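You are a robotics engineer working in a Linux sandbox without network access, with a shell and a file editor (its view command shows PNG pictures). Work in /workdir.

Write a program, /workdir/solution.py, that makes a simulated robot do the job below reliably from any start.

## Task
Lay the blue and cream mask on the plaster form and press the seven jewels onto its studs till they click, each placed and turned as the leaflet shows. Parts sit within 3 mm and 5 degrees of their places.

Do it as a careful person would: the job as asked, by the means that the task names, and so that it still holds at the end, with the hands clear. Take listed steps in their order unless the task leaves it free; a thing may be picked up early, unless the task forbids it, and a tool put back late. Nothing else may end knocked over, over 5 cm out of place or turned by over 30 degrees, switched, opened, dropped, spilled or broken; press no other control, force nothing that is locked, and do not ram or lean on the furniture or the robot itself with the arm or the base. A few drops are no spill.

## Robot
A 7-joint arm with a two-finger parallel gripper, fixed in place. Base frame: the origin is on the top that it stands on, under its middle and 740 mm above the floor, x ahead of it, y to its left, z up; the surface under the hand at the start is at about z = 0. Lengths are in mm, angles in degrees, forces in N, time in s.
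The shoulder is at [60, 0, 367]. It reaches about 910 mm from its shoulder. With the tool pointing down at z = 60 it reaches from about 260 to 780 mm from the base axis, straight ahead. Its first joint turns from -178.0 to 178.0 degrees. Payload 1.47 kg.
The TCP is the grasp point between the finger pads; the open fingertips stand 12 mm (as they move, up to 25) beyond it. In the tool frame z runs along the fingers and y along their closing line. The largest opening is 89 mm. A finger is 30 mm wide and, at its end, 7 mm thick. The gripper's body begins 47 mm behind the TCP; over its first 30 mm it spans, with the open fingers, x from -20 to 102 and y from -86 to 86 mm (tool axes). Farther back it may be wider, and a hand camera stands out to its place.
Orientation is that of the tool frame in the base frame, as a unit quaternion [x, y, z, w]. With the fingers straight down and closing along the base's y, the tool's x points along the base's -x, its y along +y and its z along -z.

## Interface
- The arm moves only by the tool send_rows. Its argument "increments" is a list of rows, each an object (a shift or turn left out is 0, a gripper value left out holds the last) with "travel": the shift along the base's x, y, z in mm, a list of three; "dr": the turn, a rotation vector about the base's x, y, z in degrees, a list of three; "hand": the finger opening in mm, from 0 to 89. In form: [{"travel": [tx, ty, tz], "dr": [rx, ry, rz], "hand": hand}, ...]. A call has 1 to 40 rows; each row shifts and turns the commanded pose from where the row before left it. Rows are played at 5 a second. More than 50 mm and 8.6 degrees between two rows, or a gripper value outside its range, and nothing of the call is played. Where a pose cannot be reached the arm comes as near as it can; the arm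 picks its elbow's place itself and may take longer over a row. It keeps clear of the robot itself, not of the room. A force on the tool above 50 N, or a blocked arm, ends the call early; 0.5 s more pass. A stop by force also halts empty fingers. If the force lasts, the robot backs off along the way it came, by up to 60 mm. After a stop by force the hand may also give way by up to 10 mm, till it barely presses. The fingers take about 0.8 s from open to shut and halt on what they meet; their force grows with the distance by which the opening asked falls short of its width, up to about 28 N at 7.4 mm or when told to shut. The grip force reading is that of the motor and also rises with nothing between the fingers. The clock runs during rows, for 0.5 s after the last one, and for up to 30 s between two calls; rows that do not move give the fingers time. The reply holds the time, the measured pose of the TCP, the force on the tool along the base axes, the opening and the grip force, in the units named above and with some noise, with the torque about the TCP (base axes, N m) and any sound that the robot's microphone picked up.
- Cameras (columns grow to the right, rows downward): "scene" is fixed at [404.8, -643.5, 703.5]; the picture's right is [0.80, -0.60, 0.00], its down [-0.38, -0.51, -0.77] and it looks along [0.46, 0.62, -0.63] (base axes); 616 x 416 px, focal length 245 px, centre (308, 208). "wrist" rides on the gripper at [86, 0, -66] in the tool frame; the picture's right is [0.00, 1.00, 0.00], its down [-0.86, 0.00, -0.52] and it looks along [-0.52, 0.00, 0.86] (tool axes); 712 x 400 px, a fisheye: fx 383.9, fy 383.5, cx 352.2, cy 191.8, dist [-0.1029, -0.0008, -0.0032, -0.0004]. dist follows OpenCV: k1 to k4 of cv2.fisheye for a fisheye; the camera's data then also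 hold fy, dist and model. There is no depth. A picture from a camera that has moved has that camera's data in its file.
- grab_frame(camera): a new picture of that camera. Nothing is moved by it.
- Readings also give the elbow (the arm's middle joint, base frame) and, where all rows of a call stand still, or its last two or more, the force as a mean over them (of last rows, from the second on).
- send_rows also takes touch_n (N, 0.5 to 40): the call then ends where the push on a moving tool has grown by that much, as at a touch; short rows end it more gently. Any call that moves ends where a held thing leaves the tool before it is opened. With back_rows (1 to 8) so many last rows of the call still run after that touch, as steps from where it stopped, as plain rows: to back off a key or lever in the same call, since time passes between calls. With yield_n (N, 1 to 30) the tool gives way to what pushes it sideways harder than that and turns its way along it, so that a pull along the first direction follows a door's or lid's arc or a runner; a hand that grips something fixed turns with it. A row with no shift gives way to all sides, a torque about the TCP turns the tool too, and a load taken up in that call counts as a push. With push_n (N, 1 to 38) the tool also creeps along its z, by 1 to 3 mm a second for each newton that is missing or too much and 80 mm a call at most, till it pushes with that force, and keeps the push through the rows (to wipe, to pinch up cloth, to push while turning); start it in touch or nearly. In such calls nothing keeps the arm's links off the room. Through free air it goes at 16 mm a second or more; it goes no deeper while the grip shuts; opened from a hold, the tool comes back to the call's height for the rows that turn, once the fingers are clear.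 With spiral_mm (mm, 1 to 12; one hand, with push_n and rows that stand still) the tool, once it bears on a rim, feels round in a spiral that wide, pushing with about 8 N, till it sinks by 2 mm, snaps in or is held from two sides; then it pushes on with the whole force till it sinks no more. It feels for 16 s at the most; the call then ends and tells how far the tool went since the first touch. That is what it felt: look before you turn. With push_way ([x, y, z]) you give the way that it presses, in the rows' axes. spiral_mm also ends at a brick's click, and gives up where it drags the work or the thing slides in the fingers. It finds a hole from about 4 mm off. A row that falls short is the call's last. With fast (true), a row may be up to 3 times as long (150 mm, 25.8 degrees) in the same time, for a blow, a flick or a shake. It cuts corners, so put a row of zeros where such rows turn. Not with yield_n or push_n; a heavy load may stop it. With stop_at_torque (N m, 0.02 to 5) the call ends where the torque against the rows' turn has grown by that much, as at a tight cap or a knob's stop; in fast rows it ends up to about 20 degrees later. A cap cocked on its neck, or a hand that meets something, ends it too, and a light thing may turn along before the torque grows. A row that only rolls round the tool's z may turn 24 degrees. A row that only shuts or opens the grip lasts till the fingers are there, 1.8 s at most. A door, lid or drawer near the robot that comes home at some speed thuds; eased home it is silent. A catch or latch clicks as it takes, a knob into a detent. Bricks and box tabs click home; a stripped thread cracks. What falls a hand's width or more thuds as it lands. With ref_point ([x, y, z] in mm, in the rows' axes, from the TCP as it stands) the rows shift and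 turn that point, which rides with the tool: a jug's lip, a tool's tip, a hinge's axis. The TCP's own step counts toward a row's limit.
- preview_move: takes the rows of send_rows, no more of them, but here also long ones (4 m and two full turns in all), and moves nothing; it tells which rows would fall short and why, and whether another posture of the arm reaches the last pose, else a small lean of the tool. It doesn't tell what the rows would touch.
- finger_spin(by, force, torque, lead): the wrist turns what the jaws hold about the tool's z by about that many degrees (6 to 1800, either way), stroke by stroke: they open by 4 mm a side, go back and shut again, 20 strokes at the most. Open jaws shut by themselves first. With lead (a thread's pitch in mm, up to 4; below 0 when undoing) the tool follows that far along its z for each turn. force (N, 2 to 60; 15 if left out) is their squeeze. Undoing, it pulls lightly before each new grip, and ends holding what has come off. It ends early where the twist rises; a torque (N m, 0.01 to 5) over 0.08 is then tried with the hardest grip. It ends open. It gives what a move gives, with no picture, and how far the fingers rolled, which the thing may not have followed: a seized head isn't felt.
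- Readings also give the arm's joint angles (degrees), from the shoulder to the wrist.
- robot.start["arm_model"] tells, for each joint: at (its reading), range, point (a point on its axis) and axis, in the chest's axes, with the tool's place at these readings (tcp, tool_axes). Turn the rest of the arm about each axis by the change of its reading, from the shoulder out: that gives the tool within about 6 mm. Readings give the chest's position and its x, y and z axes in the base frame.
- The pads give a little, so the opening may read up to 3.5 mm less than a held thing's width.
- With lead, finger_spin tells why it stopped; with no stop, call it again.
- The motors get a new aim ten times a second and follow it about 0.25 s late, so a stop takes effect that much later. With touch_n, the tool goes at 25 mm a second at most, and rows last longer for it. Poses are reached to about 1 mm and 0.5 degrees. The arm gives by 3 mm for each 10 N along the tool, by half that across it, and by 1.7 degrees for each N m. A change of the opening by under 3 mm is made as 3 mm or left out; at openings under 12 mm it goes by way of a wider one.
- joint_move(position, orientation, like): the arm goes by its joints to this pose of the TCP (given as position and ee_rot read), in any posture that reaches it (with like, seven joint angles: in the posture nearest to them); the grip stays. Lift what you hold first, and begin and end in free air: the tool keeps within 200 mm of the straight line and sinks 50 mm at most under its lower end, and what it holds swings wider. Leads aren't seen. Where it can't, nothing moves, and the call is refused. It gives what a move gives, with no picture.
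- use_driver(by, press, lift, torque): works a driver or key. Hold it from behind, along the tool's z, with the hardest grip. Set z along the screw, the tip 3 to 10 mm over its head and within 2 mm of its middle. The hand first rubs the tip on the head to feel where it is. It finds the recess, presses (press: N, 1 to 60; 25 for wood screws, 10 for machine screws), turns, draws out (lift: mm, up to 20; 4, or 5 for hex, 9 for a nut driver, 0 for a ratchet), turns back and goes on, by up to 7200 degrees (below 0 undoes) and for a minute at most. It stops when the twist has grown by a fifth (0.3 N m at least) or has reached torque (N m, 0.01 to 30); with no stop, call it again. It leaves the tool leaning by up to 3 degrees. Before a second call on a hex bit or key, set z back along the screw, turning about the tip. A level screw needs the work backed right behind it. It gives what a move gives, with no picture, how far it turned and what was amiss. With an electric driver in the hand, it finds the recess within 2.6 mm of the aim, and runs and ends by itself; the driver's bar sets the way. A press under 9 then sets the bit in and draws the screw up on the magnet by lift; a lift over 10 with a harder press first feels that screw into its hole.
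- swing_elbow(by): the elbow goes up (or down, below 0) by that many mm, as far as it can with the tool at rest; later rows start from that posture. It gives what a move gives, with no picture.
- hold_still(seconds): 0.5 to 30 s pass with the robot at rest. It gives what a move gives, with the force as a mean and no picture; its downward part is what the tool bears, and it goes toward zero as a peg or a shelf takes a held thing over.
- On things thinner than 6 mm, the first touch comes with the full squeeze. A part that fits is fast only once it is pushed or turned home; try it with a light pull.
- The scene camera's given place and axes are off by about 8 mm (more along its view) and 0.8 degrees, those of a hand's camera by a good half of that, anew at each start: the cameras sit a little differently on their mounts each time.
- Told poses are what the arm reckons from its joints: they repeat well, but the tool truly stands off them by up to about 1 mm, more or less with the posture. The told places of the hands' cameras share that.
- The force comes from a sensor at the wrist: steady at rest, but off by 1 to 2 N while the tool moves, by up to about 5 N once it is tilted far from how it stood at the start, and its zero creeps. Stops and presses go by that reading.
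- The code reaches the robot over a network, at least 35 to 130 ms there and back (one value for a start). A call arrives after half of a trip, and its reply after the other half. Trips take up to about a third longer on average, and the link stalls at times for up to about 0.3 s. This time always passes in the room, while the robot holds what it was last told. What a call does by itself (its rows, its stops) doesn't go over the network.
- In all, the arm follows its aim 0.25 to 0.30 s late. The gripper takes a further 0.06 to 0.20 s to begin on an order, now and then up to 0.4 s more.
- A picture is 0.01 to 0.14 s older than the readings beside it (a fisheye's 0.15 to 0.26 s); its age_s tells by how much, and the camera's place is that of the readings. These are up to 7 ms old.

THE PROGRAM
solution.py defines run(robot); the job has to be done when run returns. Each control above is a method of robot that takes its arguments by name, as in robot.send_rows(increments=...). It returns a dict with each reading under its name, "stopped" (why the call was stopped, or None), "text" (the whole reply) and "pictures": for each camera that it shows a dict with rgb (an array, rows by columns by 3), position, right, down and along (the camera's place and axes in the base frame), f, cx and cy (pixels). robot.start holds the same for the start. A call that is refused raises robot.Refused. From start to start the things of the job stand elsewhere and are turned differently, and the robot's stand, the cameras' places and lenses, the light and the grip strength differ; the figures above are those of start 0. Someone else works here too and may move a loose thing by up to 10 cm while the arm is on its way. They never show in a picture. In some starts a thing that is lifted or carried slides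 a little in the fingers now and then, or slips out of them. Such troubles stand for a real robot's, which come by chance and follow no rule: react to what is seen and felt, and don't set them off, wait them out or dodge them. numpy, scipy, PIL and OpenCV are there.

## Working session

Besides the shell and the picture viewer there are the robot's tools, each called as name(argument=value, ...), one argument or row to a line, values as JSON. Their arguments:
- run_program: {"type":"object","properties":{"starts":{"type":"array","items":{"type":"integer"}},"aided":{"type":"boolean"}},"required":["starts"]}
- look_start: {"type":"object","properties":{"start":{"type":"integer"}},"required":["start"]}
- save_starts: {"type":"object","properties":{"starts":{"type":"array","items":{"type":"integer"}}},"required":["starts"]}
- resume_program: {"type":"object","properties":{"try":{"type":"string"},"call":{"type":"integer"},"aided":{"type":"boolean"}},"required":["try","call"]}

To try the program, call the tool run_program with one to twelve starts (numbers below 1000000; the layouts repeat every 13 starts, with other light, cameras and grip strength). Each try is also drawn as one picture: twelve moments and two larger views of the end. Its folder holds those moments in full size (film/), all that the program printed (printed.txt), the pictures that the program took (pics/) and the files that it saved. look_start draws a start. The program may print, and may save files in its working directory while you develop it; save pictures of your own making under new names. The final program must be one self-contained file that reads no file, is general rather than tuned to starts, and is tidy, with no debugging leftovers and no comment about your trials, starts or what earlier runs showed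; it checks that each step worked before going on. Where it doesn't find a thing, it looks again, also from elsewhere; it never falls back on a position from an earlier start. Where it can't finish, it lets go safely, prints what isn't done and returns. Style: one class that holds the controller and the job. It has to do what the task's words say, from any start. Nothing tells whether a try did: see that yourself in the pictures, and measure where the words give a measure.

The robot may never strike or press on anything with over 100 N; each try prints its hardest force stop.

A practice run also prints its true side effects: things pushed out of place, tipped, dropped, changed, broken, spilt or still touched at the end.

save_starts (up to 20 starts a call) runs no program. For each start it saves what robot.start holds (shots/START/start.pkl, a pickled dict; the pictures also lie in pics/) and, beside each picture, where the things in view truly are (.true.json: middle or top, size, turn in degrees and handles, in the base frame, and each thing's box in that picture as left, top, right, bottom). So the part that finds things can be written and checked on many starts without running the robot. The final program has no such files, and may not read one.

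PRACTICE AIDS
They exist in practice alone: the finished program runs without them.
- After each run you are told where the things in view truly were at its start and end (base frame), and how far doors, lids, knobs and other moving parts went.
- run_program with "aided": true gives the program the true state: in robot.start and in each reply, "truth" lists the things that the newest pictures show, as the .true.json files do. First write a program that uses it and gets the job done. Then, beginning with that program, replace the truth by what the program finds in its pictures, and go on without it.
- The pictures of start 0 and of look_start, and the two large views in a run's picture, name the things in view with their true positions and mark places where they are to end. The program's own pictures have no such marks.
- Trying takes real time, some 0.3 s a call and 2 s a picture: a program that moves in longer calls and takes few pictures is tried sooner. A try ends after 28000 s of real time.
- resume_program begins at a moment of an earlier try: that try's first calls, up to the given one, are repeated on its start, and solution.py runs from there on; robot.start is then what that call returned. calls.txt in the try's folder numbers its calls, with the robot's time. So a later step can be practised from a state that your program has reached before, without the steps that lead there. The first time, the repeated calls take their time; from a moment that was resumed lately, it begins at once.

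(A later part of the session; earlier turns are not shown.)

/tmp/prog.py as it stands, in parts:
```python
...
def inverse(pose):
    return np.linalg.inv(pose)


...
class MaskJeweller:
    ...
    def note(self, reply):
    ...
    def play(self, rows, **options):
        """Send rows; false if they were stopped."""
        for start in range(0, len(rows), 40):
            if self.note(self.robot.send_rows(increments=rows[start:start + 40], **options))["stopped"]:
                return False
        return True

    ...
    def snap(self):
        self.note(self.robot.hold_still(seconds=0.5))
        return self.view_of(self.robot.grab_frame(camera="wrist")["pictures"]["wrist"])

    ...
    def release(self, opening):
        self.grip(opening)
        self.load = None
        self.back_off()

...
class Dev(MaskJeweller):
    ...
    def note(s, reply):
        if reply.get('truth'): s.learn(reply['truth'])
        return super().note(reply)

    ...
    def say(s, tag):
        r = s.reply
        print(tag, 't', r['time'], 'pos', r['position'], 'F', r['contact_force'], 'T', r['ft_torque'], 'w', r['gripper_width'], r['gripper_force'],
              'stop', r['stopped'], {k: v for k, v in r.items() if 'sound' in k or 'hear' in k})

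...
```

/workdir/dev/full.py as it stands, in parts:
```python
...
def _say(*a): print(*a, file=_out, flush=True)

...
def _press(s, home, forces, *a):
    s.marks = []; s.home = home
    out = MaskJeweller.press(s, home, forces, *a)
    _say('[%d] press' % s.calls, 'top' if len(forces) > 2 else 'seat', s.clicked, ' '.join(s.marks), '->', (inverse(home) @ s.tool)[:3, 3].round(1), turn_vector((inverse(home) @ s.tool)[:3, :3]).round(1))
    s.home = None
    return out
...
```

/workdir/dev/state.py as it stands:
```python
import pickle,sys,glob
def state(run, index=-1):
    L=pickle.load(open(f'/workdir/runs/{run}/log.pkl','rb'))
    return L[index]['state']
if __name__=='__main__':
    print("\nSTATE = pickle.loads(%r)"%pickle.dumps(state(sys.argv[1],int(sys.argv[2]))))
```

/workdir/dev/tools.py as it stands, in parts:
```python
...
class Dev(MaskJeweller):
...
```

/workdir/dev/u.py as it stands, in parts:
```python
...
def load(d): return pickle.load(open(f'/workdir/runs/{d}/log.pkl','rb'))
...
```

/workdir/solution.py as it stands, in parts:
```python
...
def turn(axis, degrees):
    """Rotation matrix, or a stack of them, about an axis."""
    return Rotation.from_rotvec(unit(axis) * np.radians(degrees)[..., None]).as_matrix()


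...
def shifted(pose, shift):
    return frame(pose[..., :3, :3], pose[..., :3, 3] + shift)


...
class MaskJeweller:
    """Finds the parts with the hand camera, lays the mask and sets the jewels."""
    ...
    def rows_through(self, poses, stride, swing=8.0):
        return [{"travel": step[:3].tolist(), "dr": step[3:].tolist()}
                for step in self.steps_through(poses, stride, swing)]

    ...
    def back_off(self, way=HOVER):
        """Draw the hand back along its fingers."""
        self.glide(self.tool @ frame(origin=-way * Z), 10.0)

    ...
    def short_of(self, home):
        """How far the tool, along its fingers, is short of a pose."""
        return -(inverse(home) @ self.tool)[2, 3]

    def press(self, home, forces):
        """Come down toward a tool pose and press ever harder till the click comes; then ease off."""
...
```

```bash
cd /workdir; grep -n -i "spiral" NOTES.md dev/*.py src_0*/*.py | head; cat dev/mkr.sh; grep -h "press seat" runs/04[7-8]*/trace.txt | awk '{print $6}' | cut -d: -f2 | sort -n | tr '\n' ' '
```

```text
#!/bin/bash
# usage: mkr.sh script run logindex  (script runs after dev/full.py's tracing, with the controller's state of that picture)
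cd /workdir
cat src/p*.py dev/tools.py dev/full.py > solution.py
python3 dev/state.py $2 $3 >> solution.py
cat >> solution.py <<'F'

def begin(robot):
    s = Dev(robot); s.calls = 0; s.click_force = None; s.robot = Counted(robot, s)
    for k, v in STATE.items(): setattr(s, k, v)
    return s
F
cat dev/$1.py >> solution.py
python3 -c "import ast;ast.parse(open('solution.py').read())"
-2.8 -2.6 -2.6 -2.5 -2.5 -2.5 -2.4 -2.4 -2.2 -2.0 -2.0 -2.0 -1.9 -1.9 -1.8 -1.8 -1.7 -1.6 -1.6 -1.6 -1.6 -1.5 -1.5 -1.4 -1.3 -1.3 -1.3 -1.3 -1.3 -1.2 -1.2 -1.2 -1.2 -1.2 -1.1 -1.1 -1.1 -1.1 -1.1 -1.1 -1.0 -1.0 -1.0 -1.0 -1.0 -1.0 -1.0 -1.0 -1.0 -0.9 -0.9 -0.9 -0.9 -0.9 -0.9 -0.8 -0.8 -0.8 -0.8 -0.8 -0.7 -0.7 -0.7 -0.7 -0.7 -0.7 -0.7 -0.7 -0.7 -0.7 -0.6 -0.5 -0.5 -0.5 -0.5 -0.5 -0.5 -0.4 -0.3 -0.3 -0.3 -0.2 -0.2 -0.1 0.1 0.3 0.3 0.4 0.4 0.5 0.8 0.8 0.8 0.9 1.0 1.8 
```

```bash
cd /workdir; cat src/p5*.py; cat dev/full.py
```

```text
    # ------------------------------------------------------------------ finding the jewels

    def evidence(self, view, kind):
        """For and against each pixel being that jewel's cup and stone, or the mask's cream, blue and gold."""
        if (kind, "evidence") not in view.colours:
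            main, gold = self.colour(view, kind), self.colour(view, "gold")
            if kind == "blue":
                main = main + sum(self.colour(view, name) for name in set(self.set.values()) - {"orange"})
                votes = [0.3 * self.colour(view, "pale") - main - self.colour(view, "board"), 2 * main + gold - 1,
                         cv2.GaussianBlur(2 * gold, (0, 0), 3)]
            else:
                other = sum(self.colour(view, name) for name in TINTS if name not in (kind, "gold", "orange", "pale"))
                other[ndimage.binary_fill_holes(main > 0.5) & (main < 0.5)] = 0
                votes = [gold + 0.4 * self.colour(view, "orange") - other,
                         main + 0.3 * gold * (kind == "orange") - other]
            view.colours[kind, "evidence"] = np.dstack(votes) * view.seen[..., None]
        return view.colours[kind, "evidence"]

    def likeness(self, views, kind, poses, skin):
        """The area, in square mm a view, that speaks for the thing at each pose; and all its area."""
        middles, areas, paint = skin
        points, areas, total, whole = place(poses, middles), areas @ np.swapaxes(poses[:, :3, :3], 1, 2), 0, 0
        for view in views:
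            sight = self.eye(view) - points
            span = np.linalg.norm(sight, axis=-1)
            facing = np.maximum((areas * sight).sum(-1), 0) * span.mean() ** 2 / span ** 3
            votes = sample(self.evidence(view, kind), self.project(view, points))[:, np.arange(len(paint)), paint]
            total, whole = total + (facing * votes).sum(1), whole + facing.sum(1)
        return total / len(views), whole / len(views)

    def fit_jewel(self, views, kind, pose, firm=LOOSE, level=None, spacing=0.8):
        """The jewel's best pose near a guess, the area that speaks for it and that area's share."""
        skin, corners = jewel_skin(kind, spacing), jewel_corners(kind)

        def costs_of(steps):
            poses = nudged(pose, steps, JEWEL_MIDDLE)
            costs = 30 * np.sum((steps * firm) ** 2, 1) - self.likeness(views, kind, poses, skin)[0]
            return costs if level is None else costs + 4 * (place(poses, corners)[..., 2].min(1) - level) ** 2

        step, cost = least_cost(costs_of, 1 / np.hypot(np.repeat([1, 1 / 6], 3), firm), 0.3 * spacing)
        pose = nudged(pose, step, JEWEL_MIDDLE)
        area, whole = self.likeness(views, kind, pose[None], skin)
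        return SimpleNamespace(kind=kind, pose=pose, level=level, score=-cost, share=area[0] / whole[0], doubt=1.0)

    def trace_rim(self, view, kind, pose):
        """An upright jewel's pose refined by its gold rim, if the view looks down on it."""
        if unit(place(inverse(pose), self.eye(view)))[2] < 0.9:
            return pose
        yellow = cv2.GaussianBlur(view.rgb[..., :2].min(-1) - view.rgb[..., 2], (0, 0), 0.6)
        rim = finer(outline(kind), 0.5)

        def moved(step):
            return pose @ frame(turn(Z, 4 * step[2]), [*step[:2], 0])

        def cost(step):
            rings = rim + outward(rim) * (np.array([-1, 0, 1]) + step[3] - RIM_INSET)[:, None, None]
            pixels = self.project(view, place(moved(step), rings @ [X, Y] + RIM_HEIGHT * Z))
            return ndimage.map_coordinates(yellow, pixels.T[::-1], order=1).mean(0) @ [0.3, -1, 0.7]

        start = np.vstack([np.zeros(4), 0.4 * np.eye(4)])
        step = minimize(cost, start[0], method="Nelder-Mead",
                        options={"initial_simplex": start, "xatol": 0.01, "fatol": 0.01}).x
        return moved(step) if np.abs(step).max() < 2 else pose

    def blocks(self):
        """The form and the mask as arched blocks: their poses, their half sizes and their heights."""
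        if self.laid:
            return [(self.form, FORM_HALF, FORM_TOP + JEWEL_HEIGHT + 6)]
        blocks = (self.form, FORM_HALF, FORM_TOP), (self.mask, np.add(MASK_HALF, 3), MASK_TOP + 6)
        return [block for block in blocks if block[0] is not None]

    def in_sight(self, view, points):
        """Which points on the floor are hidden neither by the form nor by the mask."""
        clear = True
        for pose, half, top in self.blocks():
            eye, local = place(inverse(pose), self.eye(view))[:2], place(inverse(pose), points)[..., :2]
            shade = sample(self.covered(view, [place(pose, arched_block(half, top))]), self.project(view, points))
            clear &= (shade == 0) | ((local * np.sign(eye) > half) & (np.abs(eye) > half)).any(-1)
        return clear

    def jewel_tint(self, view):
        """How much each pixel shows a loose jewel: with the glints on its stone, without the mask's trim."""
        gold, stones = self.colour(view, "gold"), sum(self.colour(view, kind) for kind in SAME_AFTER)
        tint = np.maximum(gold + stones, ndimage.binary_fill_holes(gold + stones > 0.5) * self.colour(view, "pale"))
        if not self.laid:
            return tint
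        collar = (BOSS_RADIUS + 1) * turn(Z, np.arange(0, 360, 30)) @ X
        bosses = self.covered(view, [place(self.mask, boss + np.vstack([collar, collar - 3 * Z])) for boss in BOSSES])
        jewels = self.covered(view, [place(self.seat(boss), 1.1 * jewel_corners(kind))
                                     for boss, kind in self.set.items()])
        size = 1 + 2 * int(3 * view.focus[0] / np.linalg.norm(self.eye(view) - place(self.mask, BOSSES[0])))
        stray = cv2.morphologyEx((stones + gold * (1 - bosses)) * (1 - jewels), cv2.MORPH_OPEN,
                                 cv2.getStructuringElement(cv2.MORPH_ELLIPSE, (size, size)))
        return np.where(self.covered(view, [place(self.form, arched_block(FORM_HALF, FORM_TOP + 20))]), stray, tint)

    def spots_on(self, views, surface, shown):
        """Small patches of jewel colour on a grid of 2 mm, of which each view shows a part."""
        def mapped(images):
            return self.from_above(views, images, surface, shown)

        tint = mapped([self.jewel_tint(view) for view in views])
        stones = {kind: cv2.blur(mapped([self.colour(view, kind) for view in views]), (7, 7)) for kind in SAME_AFTER}
        near, round_it = cv2.GaussianBlur(tint, (0, 0), 2.2), cv2.GaussianBlur(tint, (0, 0), 10)
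        peaks = (near == cv2.dilate(near, np.ones((15, 15)))) & (near > 0.3) & (near > 2.2 * round_it)
        spots = []
        for peak in zip(*np.nonzero(peaks)):
            kind = max(stones, key=lambda name: stones[name][peak])
            spots.append(SimpleNamespace(kind=kind if stones[kind][peak] > 0.25 else None, doubt=ROUGH,
                                         pose=frame(origin=surface[peak] - 4 * Z)))
        return spots

    def spot_jewels(self, views, centre, half):
        """Jewels that are not yet known: on and round the board, or loose on the laid mask."""
        floor, free = self.work_floor(13, 2, centre, half)
        spots = self.spots_on(views, floor, [free & self.in_sight(view, floor) for view in views])
        if self.laid:
            x, y = np.meshgrid(*(np.arange(-reach, reach + 1, 2) for reach in FORM_HALF))
            spots += self.spots_on(views, place(self.form, np.dstack([x, y, FORM_TOP + arch(x) + 11])), repeat(True))
        return [spot for spot in spots
                if all(np.linalg.norm((spot.pose - other.pose)[:2, 3]) > 16 for other in self.loose)]

    def on_form(self, point):
        return self.laid and np.all(np.abs(place(inverse(self.form), point)[:2]) < FORM_HALF + 1)

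    def jewel_near(self, views, spot, reach):
        """The middle of the jewel that the views show nearest to a spot."""
        steps = np.arange(-reach, reach + 1, 1.5)
        points = lattice(steps, steps, np.arange(-8, 9, 2)) + [*spot[:2], spot[2] if self.on_form(spot) else 11]
        votes = np.exp(-0.5 * np.sum((points - spot)[:, :2] ** 2, 1) / reach ** 2)
        for view in views:
            blur = 6 * view.focus[0] / np.linalg.norm(self.eye(view) - spot)
            votes *= sample(cv2.GaussianBlur(self.jewel_tint(view), (0, 0), blur), self.project(view, points)) + 0.02
        return points[np.argmax(votes)]

    def identify(self, views, middle):
        """The jewel round a point: of which kind it is and how it rests on the board, the table or the mask."""
        guesses, sight = [], np.mean([unit(self.eye(view) - middle) for view in views], 0)
        outside = self.off_board(middle)
        levels = [None] if self.on_form(middle) else [0.0] * int(outside > -10) + [BOARD_TOP] * int(outside < 8)
        for kind, period in SAME_AFTER.items():
            lean, tilt, spin = lattice(np.arange(0, 360, 30), (0, 35, 90, 130, 180), np.arange(0, period or 1, 30)).T
            keep = (tilt % 180 > 0) | (lean == 0)
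            rotations, tilt = (turn(Z, lean) @ turn(X, tilt) @ turn(Z, spin))[keep], tilt[keep]
            poses = frame(rotations, middle - rotations @ JEWEL_MIDDLE)
            lowest = place(poses, jewel_corners(kind))[..., 2].min(1)
            for level in levels:
                resting = poses if level is None else shifted(poses, np.outer(level - lowest, sight / sight[2]))
                areas = self.likeness(views, kind, resting, jewel_skin(kind, 2.5))[0]
                for angle in np.unique(tilt):
                    best = np.argmax(np.where(tilt == angle, areas, -np.inf))
                    guesses.append((areas[best], kind, resting[best], level))
        fits = [self.fit_jewel(views, kind, pose, LOOSE, level, 1.8)
                for _, kind, pose, level in sorted(guesses, key=lambda guess: -guess[0])[:8]]
        best = max(fits, key=lambda fit: fit.score)
        return self.fit_jewel(views, best.kind, best.pose, LOOSE, best.level)

    def study(self, spot):
        """Replace a roughly known jewel by a measured one, or drop it if none is there."""
        middle, jewel = place(spot.pose, JEWEL_MIDDLE), None
        views = self.views_of(middle, 165, 10, 1)
        self.forget(spot)
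        near = self.spot_jewels(views, spot.pose, (70, 70)) if views else []
        if near:
            spot = min(near, key=lambda other: np.linalg.norm(other.pose[:3, 3] - middle))
            middle = place(spot.pose, JEWEL_MIDDLE)
            self.loose.append(spot)
            views = self.views_of(middle, 165, 10, 3, views)
            self.forget(spot)
            if abs(self.off_board(middle)) < 25:
                self.measure_board(views)
            jewel = self.identify(views, self.jewel_near(views, middle, 12))
        if jewel is not None and jewel.share > 0.27:
            if stands(jewel):
                pose = self.fit_jewel(views, jewel.kind, levelled(jewel.pose, jewel.level), 10 * LEVEL).pose
                jewel.pose = self.trace_rim(views[0], jewel.kind, pose)
            self.loose.append(jewel)

    def forget(self, jewel):
        self.loose = [other for other in self.loose if other is not jewel]

    def study_all(self):
        while any(jewel.doubt == ROUGH for jewel in self.loose):
            self.study(min((jewel for jewel in self.loose if jewel.doubt == ROUGH),
                           key=lambda jewel: np.linalg.norm(jewel.pose[:3, 3] - self.tool[:3, 3])))

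    def find_jewel(self, kind):
        """A stray jewel on the mask, else a loose one of that kind, else one whose stone is hidden."""
        for attempt in range(4):
            self.study_all()
            found = ([jewel for jewel in self.loose if jewel.level is None]
                     or [jewel for jewel in self.loose if jewel.kind == kind]
                     or [jewel for jewel in self.loose if tilt_of(jewel.pose) > 110])
            if found:
                return min(found, key=lambda jewel: tilt_of(jewel.pose))
            if attempt < 3:
                self.loose += self.spot_jewels(self.look_round(attempt), self.board, np.add(SEARCHED, 70 * attempt))
        raise RuntimeError(f"no {kind} jewel was found")


_out = open('trace.txt', 'w')
def _say(*a): print(*a, file=_out, flush=True)

def _trace(name, fmt):
    base = getattr(MaskJeweller, name)
    def wrap(s, *a, **k):
        s.tag = name if name in ('study', 'find_mask', 'find_form', 'carry_mask', 'mount_jewel', 'stand_up', 'look_round') else s.tag
        out = base(s, *a, **k)
        try:
            text = fmt(s, out, *a, **k)
            if text is not None: _say('[%d|%d] %s' % (s.calls, len(s.log), name), text)
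        except Exception as e: _say(name, 'fmt failed', repr(e))
        return out
    setattr(Dev, name, wrap)

def _p(T): return '%s yaw %.1f tilt %.1f' % (T[:3, 3].round(1), azimuth(T[:3, 0]), tilt_of(T)) if T is not None else None
def _rel(a, b):
    d = inverse(a) @ b
    return '%s %s' % (d[:3, 3].round(1), turn_vector(d[:3, :3]).round(1))
def _true(s, word, at, r=40):
    T = sorted([t for t in s.things if word in t['name'] and np.linalg.norm(t['centre'] - at) < r], key=lambda t: np.linalg.norm(t['centre'] - at))[:1]
    return ''.join('{%s %s y%.0f t%d}' % (t['name'][:6], np.int32(t['centre']), t['yaw'], t['tilt']) for t in T)
def _keep(name, keep):
    base = getattr(MaskJeweller, name)
    def wrap(s, *a, **k):
        out = base(s, *a, **k); keep(s, out, *a, **k); return out
    setattr(MaskJeweller, name, wrap)
def _fit(s, o, views, pose, edges, reaches, *a, **k):
    if edges is form_edges: s.form_agreement = o[1]
    elif edges is not board_edges: s.agreement = o[1] if reaches != (3, 2) or not s.second else max(s.agreement, o[1])
    if reaches == (3, 2): s.second = not s.second
Dev.second = False; Dev.shares = []; Dev.closed = -1
_keep('fit', _fit)
def _fj(s, o, views, kind, pose, firm=LOOSE, *a):
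    s.seen = round(float(o.share), 2), np.round(gap_between(o.pose, pose), 1).tolist()
    if firm[5] == 0.02: s.shares = (s.shares + [o.share])[-7:]
_keep('fit_jewel', _fj)
_keep('grip', lambda s, o, w: setattr(s, 'closed', s.opening) if w < 1 or w == CHEEK_HOLD.shut else None)
def _work(s):
    try: MaskJeweller.work(s)
    except Exception:
        import traceback; _say('FAILED', traceback.format_exc()); print(traceback.format_exc()); raise
Dev.work = _work
_trace('find_form', lambda s, o: _p(s.form) + _true(s, 'form', s.form[:3, 3]))
_trace('find_mask', lambda s, o, *a: _p(s.mask) + _true(s, 'mask', s.mask[:3, 3]) + ' %.2f' % s.agreement)
_trace('follow_form', lambda s, o, *a: 'rel seat ' + _rel(s.mask_seat(), s.mask))
_trace('identify', lambda s, o, v, m: '%s %s share %.2f views %d' % (o.kind, _p(o.pose), o.share, len(v)) + _true(s, 'jewel', place(o.pose, JEWEL_MIDDLE), 15))
_trace('look_round', lambda s, o, a: (a, len(o)))
_trace('tow_mask', lambda s, o, *a: '%s %s' % (o, _p(s.mask)))
_trace('take', lambda s, o, g, w: '%s want %.1f got %.1f' % (o, w.width, getattr(s, 'closed', -1)))
_trace('take_jewel', lambda s, o, j, g, w: None if o is not None else 'FAILED %s' % (getattr(s, 'seen', None),))
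_trace('travel', lambda s, o, g, *a: None if o is not None else 'FAILED %s %s' % (_p(np.reshape(g, (-1, 4, 4))[0]), s.reply['stopped']))
_trace('play', lambda s, o, r, **k: None if o or k.get('touch_n') == 5 and len(r) > 7 else 'stopped: %s' % s.reply['stopped'])
_trace('measure_mask', lambda s, o, v, p, *a: 'NONE %.2f' % s.agreement if o is None else ('moved ' + _rel(p, o) + ' %.2f' % s.agreement if len(v) == 1 else None))
_trace('plan_righting', lambda s, o, j, k: 'NONE' if o is None else '%s tilt %.0f hand %.0f pitch %.0f' % (j.kind, tilt_of(j.pose), 180 - tilt_of(j.pose @ o[0]), np.degrees(np.arctan2(-o[0][2, 0], -o[0][2, 2]))))
def _before(s, kind, held):
    s.let_go = (round(float(tilt_of(s.tool @ held))), round(float(place(s.tool @ held, jewel_corners(kind))[:, 2].min() - BOARD_TOP), 1), round(float(s.off_board(place(s.tool @ held, JEWEL_MIDDLE))), 1))
    _say('   let go at tilt, fall, off', s.let_go, _p(s.tool @ held), 'hand %.0f' % (180 - tilt_of(s.tool)))
_trace('topple', lambda s, o, j, p: '%s tilt %.0f' % (j.kind, tilt_of(j.pose)))
def _put(s, held):
    s.putting = held
    try: MaskJeweller.put_down(s, held)
    finally: s.putting = None
def _release(s, w):
    if s.putting is not None: _before(s, s.putting.kind, s.putting.pose)
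    MaskJeweller.release(s, w)
Dev.putting = None; Dev.put_down = _put; Dev.release = _release
_trace('inspect', lambda s, o: ' '.join(_sits(s, b) for b in s.set) + ' least share %.2f' % min(s.shares + [1]))
def _held(view_index, s, kind):
    l = s.log[view_index]
    T = [t for t in l['truth'] if kind in t['name'] and np.linalg.norm(t['centre'] - l['tool'][:3, 3]) < 90]
    T = sorted(T, key=lambda t: np.linalg.norm(t['centre'] - l['tool'][:3, 3]))[:1]
    return ''.join('%s y%.0f t%d' % (place(inverse(l['tool']), t['centre']).round(1), wrapped(t['yaw'] - azimuth(l['tool'][:3, 0])), t['tilt']) for t in T)
_trace('slide', lambda s, o, a, b, h: '%.1f' % o + ' %s > %s' % (_held(-2, s, h.kind), _held(-1, s, h.kind)))
_trace('carry_mask', lambda s, o, *a: 'height %.0f form agreement %.2f' % (a[1], getattr(s, 'form_agreement', -1)))
_trace('straighten', lambda s, o: '')

def _press(s, home, forces, *a):
    s.marks = []; s.home = home
    out = MaskJeweller.press(s, home, forces, *a)
    _say('[%d] press' % s.calls, 'top' if len(forces) > 2 else 'seat', s.clicked, ' '.join(s.marks), '->', (inverse(home) @ s.tool)[:3, 3].round(1), turn_vector((inverse(home) @ s.tool)[:3, :3]).round(1))
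    s.home = None
    return out
Dev.press = _press
def _sits(s, boss):
    m = [t for t in s.things if 'mask' in t['name']]
    T = [t for t in s.things if t['name'].endswith('jewel') and np.linalg.norm(t['centre'] - s.seat(boss)[:3, 3]) < 14]
    if not m or not T: return '?'
    return '{%d t%d z%d}' % (wrapped(T[0]['yaw'] - m[0]['yaw'], SAME_AFTER[T[0]['name'].split()[0]] or 1), T[0]['tilt'], T[0]['foot_top_z'][0])
_trace('check_fit', lambda s, o, b: 'misfit %d: %.1f/%.1f %s' % (b, *s.misfits[b], _sits(s, b)) if o is not None else 'NONE')

class Counted:
    def __init__(c, robot, s): c.robot, c.s = robot, s
    def __getattr__(c, name):
        f = getattr(c.robot, name)
        if name in ('start', 'Refused'): return f
        def call(**k):
            c.s.calls += 1
            try: r = f(**k)
            except c.robot.Refused as e: _say('[%d] REFUSED' % c.s.calls, name, str(e)[:150]); c.s.calls -= 1; raise
            if getattr(c.s, 'home', None) is not None and name == 'send_rows' and ('push_n' in k or 'touch_n' in k):
                c.s.marks.append('%s:%.1f%s' % (k.get('push_n', 't'), place(inverse(c.s.home), r['position'])[2], '!' if r.get('heard') else ''))
            if r.get('heard'):
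                c.s.click_force = k.get('push_n')
                if r['heard'] != 'snap': _say('[%d] HEARD' % c.s.calls, r['heard'])
            return r
        return call


def run(robot):
    s = Dev(robot); s.calls = 0; s.click_force = None; s.robot = Counted(robot, s)
    try:
        s.run()
    finally:
        s.save()
```

```bash
cd /workdir; grep -h -A2 "press seat" runs/04[7-8]*/trace.txt | grep -v measure_mask | grep -v '^--' | paste - - | awk '{ if ($0 ~ / 3:-(1\.[4-9]|2)/) print }' | cut -c1-220; cat dev/state.py; cat > dev/e1.py <<'E'

def run(robot):
    s = begin(robot)
    s.load = None
    t0 = s.tool
    s.say('start')
    r = s.note(robot.send_rows(increments=[{}] * 4, push_n=10, spiral_mm=3))
    print(r['text']); print('moved', (inverse(t0) @ s.tool)[:3, 3])
    s.play([{}] * 5, push_n=3, yield_n=1); print('moved', (inverse(t0) @ s.tool)[:3, 3])
    s.release(24.0)
    s.snap()
    print([(t['name'], t['centre'], t['tilt'], t['foot_top_z']) for t in s.things if 'purple' in t['name'] or 'mask' in t['name']])
E
dev/mkr.sh e1 048_start119 110
```

```text
[294] press seat False t:-7.2 t:-1.8 10:-1.5 3:-1.7 -> [ 0.1  0.3 -1.7] [-0.1 -0.  -0.3]	[302|63] check_fit misfit 1: 0.4/0.7 {0 t0 z59}
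[862] press seat False t:-7.2 t:-1.6 10:-1.3 3:-1.4 -> [-0.5 -0.3 -1.4] [-0.  -0.1  0.3]	[870|153] check_fit misfit 6: 0.8/-0.2 {-1 t0 z55}
[156] press seat False t:-6.9 t:-1.6 10:-1.2 3:-1.4 -> [ 0.   0.1 -1.4] [-0.1 -0.1 -0.2]	[164|41] check_fit misfit 0: 0.2/-0.2 {0 t5 z60}
[559] press seat False t:-7.1 t:-2.5 10:-1.8 3:-2.0 -> [ 0.9 -0.4 -2. ] [ 0.1 -0.5 -0. ]	[567|102] check_fit NONE
[612] press seat False t:-7.6 t:-2.8 10:-2.2 3:-2.2 -> [ 0.4 -0.2 -2.2] [-0.2 -0.3 -0. ]	[620|112] check_fit misfit 4: 6.2/0.0 {0 t29 z41}
[219] press seat False t:-7.1 t:-1.6 10:-1.5 3:-1.5 -> [-0.5  0.6 -1.5] [0.1 0.1 0.2]	[227|49] check_fit misfit 1: 0.5/0.4 {0 t0 z59}
[281] press seat False t:-8.0 t:-1.5 10:-1.3 3:-1.5 -> [-0.7 -0.  -1.5] [0.  0.1 0.2]	[289|57] check_fit misfit 2: 0.4/0.3 {0 t0 z59}
[591] press seat False t:-7.2 t:-2.6 10:-2.3 3:-2.4 -> [-1.2 -0.4 -2.4] [-0.1 -0.2  0.2]	[599|105] check_fit misfit 4: 0.1/0.0 {0 t0 z46}
[233] press seat False t:-7.6 t:-1.9 10:-1.6 3:-1.7 -> [-0.   0.  -1.7] [ 0.2 -0.4  0.2]	[241|50] check_fit misfit 1: 0.3/-2.2 {-2 t0 z59}
[271] press seat False t:-7.6 t:-1.7 10:-1.3 3:-1.4 -> [-0.3  0.1 -1.4] [-0.   0.2 -0.1]	[279|57] check_fit misfit 1: 0.4/1.4 {1 t0 z59}
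import pickle,sys,glob
def state(run, index=-1):
    L=pickle.load(open(f'/workdir/runs/{run}/log.pkl','rb'))
    return L[index]['state']
if __name__=='__main__':
    print("\nSTATE = pickle.loads(%r)"%pickle.dumps(state(sys.argv[1],int(sys.argv[2]))))
```

resume_program(
  try="048_start119",
  call=612,
  aided=true,
)

```text
start 119: the program ran to its end; ended at 1005 s after 7 calls; force stops 0; side effects: none; picture: runs/049_start119/film.png
truly, at the start (base frame, mm): plaster face form middle [418.0, 174.0, 37.0], turned -147.0 degrees; blue and cream mask middle [120.0, 260.0, 32.0], turned 8.0 degrees; red teardrop jewel middle [653.0, 366.0, 16.0], turned -45.0 degrees; green pointed jewel middle [773.0, 271.0, 13.0], turned 18.0 degrees; green pointed jewel middle [568.0, 218.0, 16.0], turned -37.0 degrees; purple round jewel middle [697.0, 190.0, 16.0], turned -170.0 degrees; purple round jewel middle [582.0, 352.0, 16.0], turned -124.0 degrees; orange square jewel middle [731.0, 327.0, 16.0], turned 174.0 degrees; orange square jewel middle [633.0, 458.0, 8.0], turned 99.0 degrees; jewel project board middle [365.0, 288.0, 5.0], turned 2.0 degrees
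truly, at the end (base frame, mm): plaster face form middle [409.0, 172.0, 37.0], turned -147.0 degrees; blue and cream mask middle [299.0, 171.0, 30.0], turned -84.0 degrees; red teardrop jewel middle [421.0, 147.0, 64.0], turned -145.0 degrees; green pointed jewel middle [784.0, 270.0, 7.0], turned 19.0 degrees; green pointed jewel middle [363.0, 51.0, 8.0], turned 35.0 degrees; purple round jewel middle [526.0, 218.0, 16.0], turned 85.0 degrees; purple round jewel middle [347.0, 100.0, 34.0], turned -111.0 degrees; orange square jewel middle [706.0, 238.0, 16.0], turned -172.0 degrees; orange square jewel middle [633.0, 458.0, 8.0], turned 99.0 degrees; jewel project board middle [365.0, 288.0, 5.0], turned 2.0 degrees; jewel leaflet middle [454.0, 575.0, 133.0], turned 2.0 degrees
start t 981.1 pos [499.8, 206.7, 65.2] F [1.2, 0.0, 3.8] T [0.04, -0.02, 0.03] w 18.9 27.8 stop None {}
time: 998.2
position: [499.1, 203.0, 62.2]
ee_rot: [0.962, 0.271, 0.007, -0.002]
contact_force: [7.4, 2.5, 7.3]
mean force: [1.8, 1.26, 8.04]
ft_torque: [-0.08, -0.15, 0.16]
gripper_width: 18.9
gripper_force: 28.0
joint angles: [27.9, 31.1, -2.8, 125.4, 4.0, 22.7, -9.6]
elbow: [235.1, 89.9, 591.0]
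joints allow a turn about the tool's z of: [220.0, -210.0]
the tool went since the first touch: [-0.8, -3.7, -3.0]
chest position: [-0.2, -0.2, 367.0]
chest axes: [[1.0, 0.0, 0.0001], [0.0, 1.0, 0.0], [-0.0001, 0.0, 1.0]]
moved [-2.63  2.71  2.99]
moved [-2.43  2.6   3.09]
[('blue and cream mask', [299.0, 171.0, 30.0], 9, [-5.0, 65.0]), ('purple round jewel', [526.0, 218.0, 16.0], 180, [9.0, 23.0]), ('purple round jewel', [347.0, 100.0, 34.0], 35, [21.0, 47.0])]
```

```bash
cd /workdir; cat dev/mk.sh; grep -h "press top" runs/04[4-8]*/trace.txt | sed 's/.*-> //' | tr -d '[]' | awk '{printf "%.0f/%.0f ", $3, sqrt($1*$1+$2*$2)}' | tr ' ' '\n' | sort -n | uniq -c | tail -22 | tr '\n' ' '
cat > dev/e2.py <<'E'

_rng = np.random.default_rng(1)
def _press2(s, home, forces):
    if len(forces) == 1:
        s.trial = getattr(s, 'trial', 0) + 1
        for k in range(4):
            r, a = (1.6, 2.2)[k // 2], _rng.uniform(0, 360)
            off = shifted(home, r * turn(Z, a) @ X)
            MaskJeweller.press(s, off, (10,)); z0 = s.short_of(home); p0 = s.tool[:2, 3] - home[:2, 3]; t0 = s.reply['time']
            if s.clicked: _say('clicked'); return
            text = ''
            if z0 > 1.5:
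                if k % 2:
                    s.play([{}] * 4, push_n=8, spiral_mm=3); text = 'spiral %s %.1f' % (s.reply['stopped'], s.short_of(home))
                else:
                    text = 'ring'
                    for pose in shifted(s.tool, 1.4 * turn(Z, np.arange(0, 361, 60)) @ X):
                        s.play(s.rows_through([pose], 0.7) + [{}], push_n=6); text += ' %.1f' % s.short_of(home)
                        if s.short_of(home) < z0 - 0.8: break
                s.play([{}] * 5, push_n=3, yield_n=1)
            _say('TRIAL r %.1f a %3d first %.1f %s -> %.1f %s  %s  %.0fs' % (r, a, z0, p0.round(1), s.short_of(home), (s.tool[:2, 3] - home[:2, 3]).round(1), text, s.reply['time'] - t0), s.clicked)
            if s.clicked: return
            s.back_off(8)
    _press(s, home, forces)
Dev.press = _press2
E
cat src/p*.py dev/tools.py dev/full.py dev/e2.py > solution.py
```

```text
#!/bin/bash
# usage: mk.sh script [layout]
cd /workdir
cat src/p*.py dev/tools.py > solution.py
if [ -n "$2" ]; then python3 -c "
import json
print('\nTRUTH =',json.load(open('dev/truth.json'))['$2'])" >> solution.py; fi
cat dev/$1.py >> solution.py
python3 -c "import ast;ast.parse(open('solution.py').read())"
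      1 1/4       1 2/0       1 2/2       2 2/3       1 2/4       1 3/6       1 3/7       1 3/8       1 3/9       1 4/1       3 4/5       1 4/7       1 5/0       2 5/1       1 5/3       1 5/6       1 6/1       1 6/7       4 7/1       1 7/2       2 8/1       1 34/33 
```

run_program(
  starts=[124],
  aided=true,
)

```text
start 124: the program ran to its end; ended at 1295 s after 817 calls; force stops 0; side effects: none; picture: runs/050_start124/film.png
truly, at the start (base frame, mm): plaster face form middle [566.0, 194.0, 37.0], turned -135.0 degrees; blue and cream mask middle [788.0, 313.0, 32.0], turned -122.0 degrees; red teardrop jewel middle [391.0, -142.0, 16.0], turned -121.0 degrees; green pointed jewel middle [492.0, 240.0, 16.0], turned -128.0 degrees; green pointed jewel middle [415.0, -105.0, 16.0], turned -2.0 degrees; purple round jewel middle [370.0, 10.0, 16.0], turned -98.0 degrees; purple round jewel middle [618.0, 57.0, 16.0], turned 42.0 degrees; orange square jewel middle [433.0, -39.0, 16.0], turned 167.0 degrees; orange square jewel middle [378.0, 166.0, 7.0], turned -24.0 degrees; jewel project board middle [592.0, 169.0, 5.0], turned -135.0 degrees; jewel leaflet middle [725.0, -73.0, 133.0], turned -140.0 degrees
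truly, at the end (base frame, mm): plaster face form middle [565.0, 193.0, 37.0], turned -135.0 degrees; blue and cream mask middle [567.0, 192.0, 46.0], turned -135.0 degrees; red teardrop jewel middle [585.0, 173.0, 67.0], turned -133.0 degrees; green pointed jewel middle [552.0, 151.0, 64.0], turned 44.0 degrees; green pointed jewel middle [607.0, 207.0, 64.0], turned 46.0 degrees; purple round jewel middle [523.0, 127.0, 51.0], turned -55.0 degrees; purple round jewel middle [632.0, 236.0, 51.0], turned 81.0 degrees; orange square jewel middle [582.0, 253.0, 61.0], turned 135.0 degrees; orange square jewel middle [506.0, 176.0, 61.0], turned -45.0 degrees; jewel project board middle [592.0, 169.0, 5.0], turned -135.0 degrees; jewel leaflet middle [725.0, -73.0, 133.0], turned -140.0 degrees
Not done: the purple jewel on stud 4 sits askew.
```

```bash
cd /workdir; grep -E "TRIAL|press|misfit|NONE|slide|clicked" runs/050*/trace.txt | cut -c1-170
```

```text
[154|40] slide 0.3 [ 2.8  3.1 21.8] y-120 t0 > [ 3.1  2.4 22.2] y-120 t0
TRIAL r 1.6 a 184 first 0.4 [-1.2 -0.2] -> 0.4 [-1.2 -0.2]    0s False
TRIAL r 1.6 a 342 first 0.6 [-0.7 -0.4] -> 0.6 [-0.7 -0.4]    0s False
TRIAL r 2.2 a  51 first 0.4 [-0.6  0.2] -> 0.4 [-0.6  0.2]    0s False
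TRIAL r 2.2 a 341 first 0.6 [ 0.  -0.2] -> 0.6 [ 0.  -0.2]    0s False
[193] press seat False t:-7.1 t:-0.5 10:-0.4 3:-0.5 -> [-0.4 -0.  -0.5] [ 0.   0.  -0.4]
[201|41] check_fit misfit 0: 0.2/1.5 {2 t0 z62}
[217] press top True t:-7.9 t:-0.4 10:-0.2 19:-0.1 28:1.0! 19:0.9 10:0.8 3:0.7 -> [-0.7  0.7  0.7] [ 0.3 -0.  -0.3]
[279|53] slide 0.0 [-0.6 -0.7 22.2] y-0 t0 > [-0.4 -0.2 22.9] y-0 t0
TRIAL r 1.6 a 112 first 0.9 [-0.5  0.1] -> 0.9 [-0.5  0.1]    0s False
TRIAL r 1.6 a 152 first 0.9 [-1.1  0. ] -> 0.9 [-1.1  0. ]    0s False
clicked
[310|54] check_fit misfit 1: 0.2/-0.1 {0 t0 z58}
[337|60] slide 0.3 [ 0.4 -0.  21.9] y-0 t0 > [ 0.4  0.3 22.6] y-0 t1
TRIAL r 1.6 a 147 first 0.7 [-1.2 -0.4] -> 0.7 [-1.2 -0.4]    0s False
TRIAL r 1.6 a 197 first 0.6 [-1.4 -0.3] -> 0.6 [-1.4 -0.3]    0s False
TRIAL r 2.2 a   9 first 3.8 [2.5 1.2] -> 0.8 [ 0.1 -0.6]  ring 3.7 3.8 3.8 4.0 3.8 0.6  11s False
TRIAL r 2.2 a 271 first 0.8 [-0.7 -1.3] -> 0.8 [-0.7 -1.3]    0s False
[383] press seat False t:-6.3 t:-0.6 10:-0.4 3:-0.8 -> [-1.6 -0.2 -0.8] [-0.2  0.2  0.3]
[391|61] check_fit misfit 2: 0.5/0.8 {1 t0 z59}
[408] press top True t:-8.3 t:-0.7 10:-0.4 19:0.5 28:1.2! 19:1.1 10:1.0 3:1.0 -> [-1.1 -0.7  1. ] [-0.2 -0.1 -0.2]
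[438|68] slide 0.3 [ 3.8 -0.1 20.7] y-100 t0 > [ 3.4 -0.5 20.8] y-99 t0
TRIAL r 1.6 a 193 first 0.6 [-1.6 -0.8] -> 0.6 [-1.6 -0.8]    0s False
TRIAL r 1.6 a 118 first 0.7 [-1.8 -0.3] -> 0.7 [-1.8 -0.3]    0s False
TRIAL r 2.2 a 283 first 2.6 [-1.1 -2.1] -> 0.6 [-0.4 -2. ]  ring 0.5  3s False
TRIAL r 2.2 a 109 first 4.1 [-1.1  2.2] -> 0.5 [-4.2 -3.6]  spiral stopped in row 4: it sank and bears again, or is held from two sides; the commanded pose is now the mea
[481] press seat False t:-7.3 t:-3.9 10:-2.9 3:-3.1 -> [ 0.6 -0.3 -3.1] [ 0.1  0.1 -0.1]
[489|69] check_fit misfit 3: 7.0/-0.0 {0 t16 z45}
[507] press top True t:-7.9 t:-2.9 10:-2.3 19:-2.0 28:-1.4 38:1.7! 28:1.7 19:1.6 10:1.1 3:1.1 -> [-11.7  -1.    1.1] [-0.5  3.4 -0.2]
[539|76] slide 0.7 [-3.2 -0.2 20.2] y42 t0 > [-3.2 -0.2 20.4] y42 t0
TRIAL r 1.6 a 163 first 0.8 [-1.2 -0.2] -> 0.8 [-1.2 -0.2]    0s False
TRIAL r 1.6 a  48 first 0.4 [0.8 0.9] -> 0.4 [0.8 0.9]    0s False
TRIAL r 2.2 a 145 first 0.6 [-0.3  1.4] -> 0.6 [-0.3  1.4]    0s False
TRIAL r 2.2 a  73 first 0.4 [-0.1  1.7] -> 0.4 [-0.1  1.7]    0s False
[578] press seat False t:-7.4 t:-0.8 10:-0.4 3:-0.6 -> [ 0.5 -0.5 -0.6] [-0.1  0.6 -0.3]
[586|77] check_fit misfit 4: 0.3/-0.0 {0 t0 z46}
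[602] press top True t:-7.5 t:-0.6 10:-0.3 19:0.2 28:1.4! 19:1.2 10:1.1 3:0.9 -> [-0.4  0.3  0.9] [ 0.1 -0.6  0.2]
[632|84] slide 4.4 [ 4.9 -0.  19.8] y0 t0 > [ 5.8 -0.1 20.2] y0 t0
[681|94] slide 0.0 [ 2.3  0.2 20.6] y-0 t0 > [ 3.7  0.1 20.8] y-0 t0
TRIAL r 1.6 a  94 first 0.1 [-0.8  0.7] -> 0.1 [-0.8  0.7]    0s False
TRIAL r 1.6 a 270 first -0.1 [-1.1 -0.8] -> -0.1 [-1.1 -0.8]    0s False
TRIAL r 2.2 a 100 first 0.3 [-0.9  0.8] -> 0.3 [-0.9  0.8]    0s False
clicked
[717|95] check_fit misfit 5: 0.1/-0.1 {0 t0 z54}
[744|101] slide 0.0 [ 1.6  0.2 20.8] y180 t0 > [ 1.1  0.3 20.7] y-180 t0
TRIAL r 1.6 a 353 first -0.1 [ 1.3 -0.5] -> -0.1 [ 1.3 -0.5]    0s False
TRIAL r 1.6 a 346 first -0.2 [ 0.8 -0.7] -> -0.2 [ 0.8 -0.7]    0s False
TRIAL r 2.2 a 260 first -0.0 [ 0.9 -1.4] -> -0.0 [ 0.9 -1.4]    0s False
TRIAL r 2.2 a 194 first -0.0 [ 0.2 -0.8] -> -0.0 [ 0.2 -0.8]    0s False
[780] press seat False t:-7.5 t:-0.1 10:0.1 3:0.0 -> [0.2 0.2 0. ] [0.1 0.2 0. ]
[788|102] check_fit misfit 6: 0.5/-0.8 {0 t0 z55}
[804] press top True t:-6.9 t:0.4 10:0.6 19:0.9 28:2.0! 19:1.9 10:1.8 3:1.5 -> [-0.4 -0.7  1.5] [-0.8 -0.3  0. ]
```

```bash
cd /workdir; grep -n "" runs/048_start127/trace.txt | sed -n 38,110p | cut -c1-190; python3 - <<'E'
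import json
for t in json.load(open('/workdir/dev/truth.json'))['10']: print(t['name'],t['centre'],t['yaw'],t['tilt'])
E
```

```text
38:[246|53] inspect {-1 t0 z60} least share 0.70
39:[258|54] take True want 17.0 got 16.8
40:[264|56] measure_mask moved [-0.4 -0.4  0.1] [-0.  -0.1  0.1] 0.60
41:[264|56] slide 0.3 [ 1.   0.1 20.5] y179 t0 > [ 1.5 -0.3 19.8] y180 t1
42:[271] press seat False t:-7.6 t:-1.7 10:-1.3 3:-1.4 -> [-0.3  0.1 -1.4] [-0.   0.2 -0.1]
43:[279|57] measure_mask moved [ 0.2 -0.2  0.2] [-0.  -0.1 -0.2] 0.76
44:[279|57] check_fit misfit 1: 0.4/1.4 {1 t0 z59}
45:[285|58] measure_mask moved [-0.3 -0.1  0.1] [-0.  -0.1 -0.3] 0.68
46:[296] press top True t:-7.0 t:-1.5 10:-1.3 19:-1.1 28:-0.1! 19:-0.2 10:-0.3 3:-0.1 -> [-1.4  0.1 -0.1] [-0.5 -0.3 -0.1]
47:[308|61] find_mask [259.7 259.9  24. ] yaw -0.0 tilt 0.3{blue a [260 261  46] y0 t0} 0.92
48:[308|61] follow_form rel seat [ 0.6  0.3 -0.7] [ 0.   0.3 -0.1]
49:[308|61] inspect {-1 t0 z60} {1 t0 z58} least share 0.70
50:[308|61] plan_righting green tilt 161 hand 62 pitch 104
51:[320|62] take True want 17.5 got 18.3
52:   let go at tilt, fall, off (74, -0.5, 3.5) [-81.  433.1  20.9] yaw 33.2 tilt 74.1 hand 30
53:[339|65] straighten 
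54:[342|66] identify green [-77.6 442.8   0.4] yaw 34.8 tilt 3.3 share 0.90 views 3{green  [-78 444   7] y35 t0}
55:[342|66] plan_righting green tilt 0 hand 0 pitch -0
56:[352|67] take True want 17.5 got 17.7
57:   let go at tilt, fall, off (0, -0.1, -39.8) [-40.7 384.1   9. ] yaw 21.9 tilt 0.4 hand 0
58:[372|71] identify green [-41.2 384.1   9.3] yaw 24.2 tilt 1.6 share 0.78 views 3{green  [-41 385  16] y23 t0}
59:[372|71] plan_righting green tilt 0 hand 8 pitch 8
60:[382|72] take True want 17.0 got 16.8
61:   let go at tilt, fall, off (0, 0.9, -40.5) [-61.  383.5   9.9] yaw 107.6 tilt 0.4 hand 8
62:[398|74] straighten 
63:[404|76] identify green [-60.5 383.2   9.2] yaw 108.1 tilt 3.6 share 0.82 views 3{green  [-61 384  16] y108 t0}
64:[404|76] plan_righting green tilt 0 hand 8 pitch 8
65:[406|76] straighten 
66:[416|77] take True want 17.0 got 16.8
67:   let go at tilt, fall, off (1, 0.1, -39.8) [-60.6 384.4   9.2] yaw 107.7 tilt 0.6 hand 8
68:[432|79] straighten 
69:[438|81] identify green [-60.8 384.8   9.3] yaw 107.8 tilt 3.5 share 0.82 views 3{green  [-61 385  16] y108 t0}
70:[438|81] plan_righting green tilt 0 hand 8 pitch 8
71:[440|81] straighten 
72:[450|82] take True want 17.0 got 16.8
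73:   let go at tilt, fall, off (0, -0.1, -40.1) [-60.7 383.9   8.9] yaw 107.8 tilt 0.2 hand 8
74:[466|84] straighten 
75:[472|86] identify green [-60.7 384.2   9.1] yaw 108.4 tilt 3.2 share 0.83 views 3{green  [-61 385  16] y108 t0}
76:[472|86] plan_righting green tilt 0 hand 8 pitch 8
77:[474|86] straighten 
78:[484|87] take True want 17.0 got 16.8
79:   let go at tilt, fall, off (1, 0.1, -39.8) [-60.4 384.2   9.2] yaw 107.2 tilt 0.5 hand 8
80:[500|89] straighten 
81:[506|91] identify green [-61.5 384.7   9.2] yaw 107.8 tilt 2.8 share 0.85 views 3{green  [-62 385  16] y107 t0}
82:[506|91] plan_righting green tilt 0 hand 8 pitch 8
83:[508|91] straighten 
84:[508|91] travel FAILED [-64.4 393.5  76.9] yaw 106.8 tilt 172.0 None
85:[508|91] take_jewel FAILED (0.83, [0.3, 0.0])
86:[516|93] straighten 
87:[519|94] identify green [-61.8 384.6   9. ] yaw 107.8 tilt 0.7 share 0.79 views 3{green  [-62 385  16] y107 t0}
88:[519|94] plan_righting green tilt 0 hand 8 pitch 8
89:[529|95] take True want 17.0 got 16.8
90:   let go at tilt, fall, off (0, -0.2, -40.9) [-60.6 383.2   8.8] yaw 106.9 tilt 0.1 hand 8
91:[545|97] straighten 
92:[551|99] identify green [-60.7 384.2   9.2] yaw 107.5 tilt 3.5 share 0.82 views 3{green  [-61 385  16] y107 t0}
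93:[551|99] plan_righting green tilt 0 hand 8 pitch 8
94:[553|99] straighten 
95:[563|100] take True want 17.0 got 16.8
96:   let go at tilt, fall, off (1, -0.1, -40.9) [-61.  383.1   9. ] yaw 107.2 tilt 0.5 hand 8
97:[579|102] straighten 
98:[585|104] identify green [-61.1 383.5   9.2] yaw 107.4 tilt 2.4 share 0.84 views 3{green  [-61 384  16] y107 t0}
99:[585|104] plan_righting green tilt 0 hand 8 pitch 8
100:[587|104] straighten 
101:[587|104] travel FAILED [-63.8 392.4  76.9] yaw 107.2 tilt 172.0 None
102:[587|104] take_jewel FAILED (0.83, [0.3, 0.1])
103:[595|106] straighten 
104:[598|107] identify green [-61.3 383.7   8.9] yaw 106.8 tilt 1.3 share 0.79 views 3{green  [-61 384  16] y107 t0}
105:[598|107] plan_righting green tilt 0 hand 8 pitch 8
106:[608|108] take True want 17.0 got 16.8
107:   let go at tilt, fall, off (0, -0.3, -39.2) [-60.4 384.9   8.8] yaw 107.9 tilt 0.5 hand 7
108:[624|110] straighten 
109:[630|112] identify green [-61.1 384.2   9.2] yaw 108.3 tilt 2.3 share 0.85 views 3{green  [-61 385  16] y108 t0}
110:[630|112] plan_righting green tilt 0 hand 8 pitch 8
plaster face form [260.0, 259.0, 37.0] 0.0 0
blue and cream mask [14.0, 276.0, 32.0] 6.0 0
red teardrop jewel [657.0, 280.0, 16.0] -75.0 0
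green pointed jewel [223.0, 139.0, 7.0] -27.0 180
green pointed jewel [582.0, 344.0, 16.0] -142.0 0
purple round jewel [392.0, 156.0, 11.0] -78.0 37
purple round jewel [420.0, 411.0, 16.0] 167.0 0
orange square jewel [514.0, 157.0, 11.0] -122.0 37
orange square jewel [406.0, 195.0, 16.0] -26.0 0
jewel project board [260.0, 295.0, 5.0] 0.0 0
```

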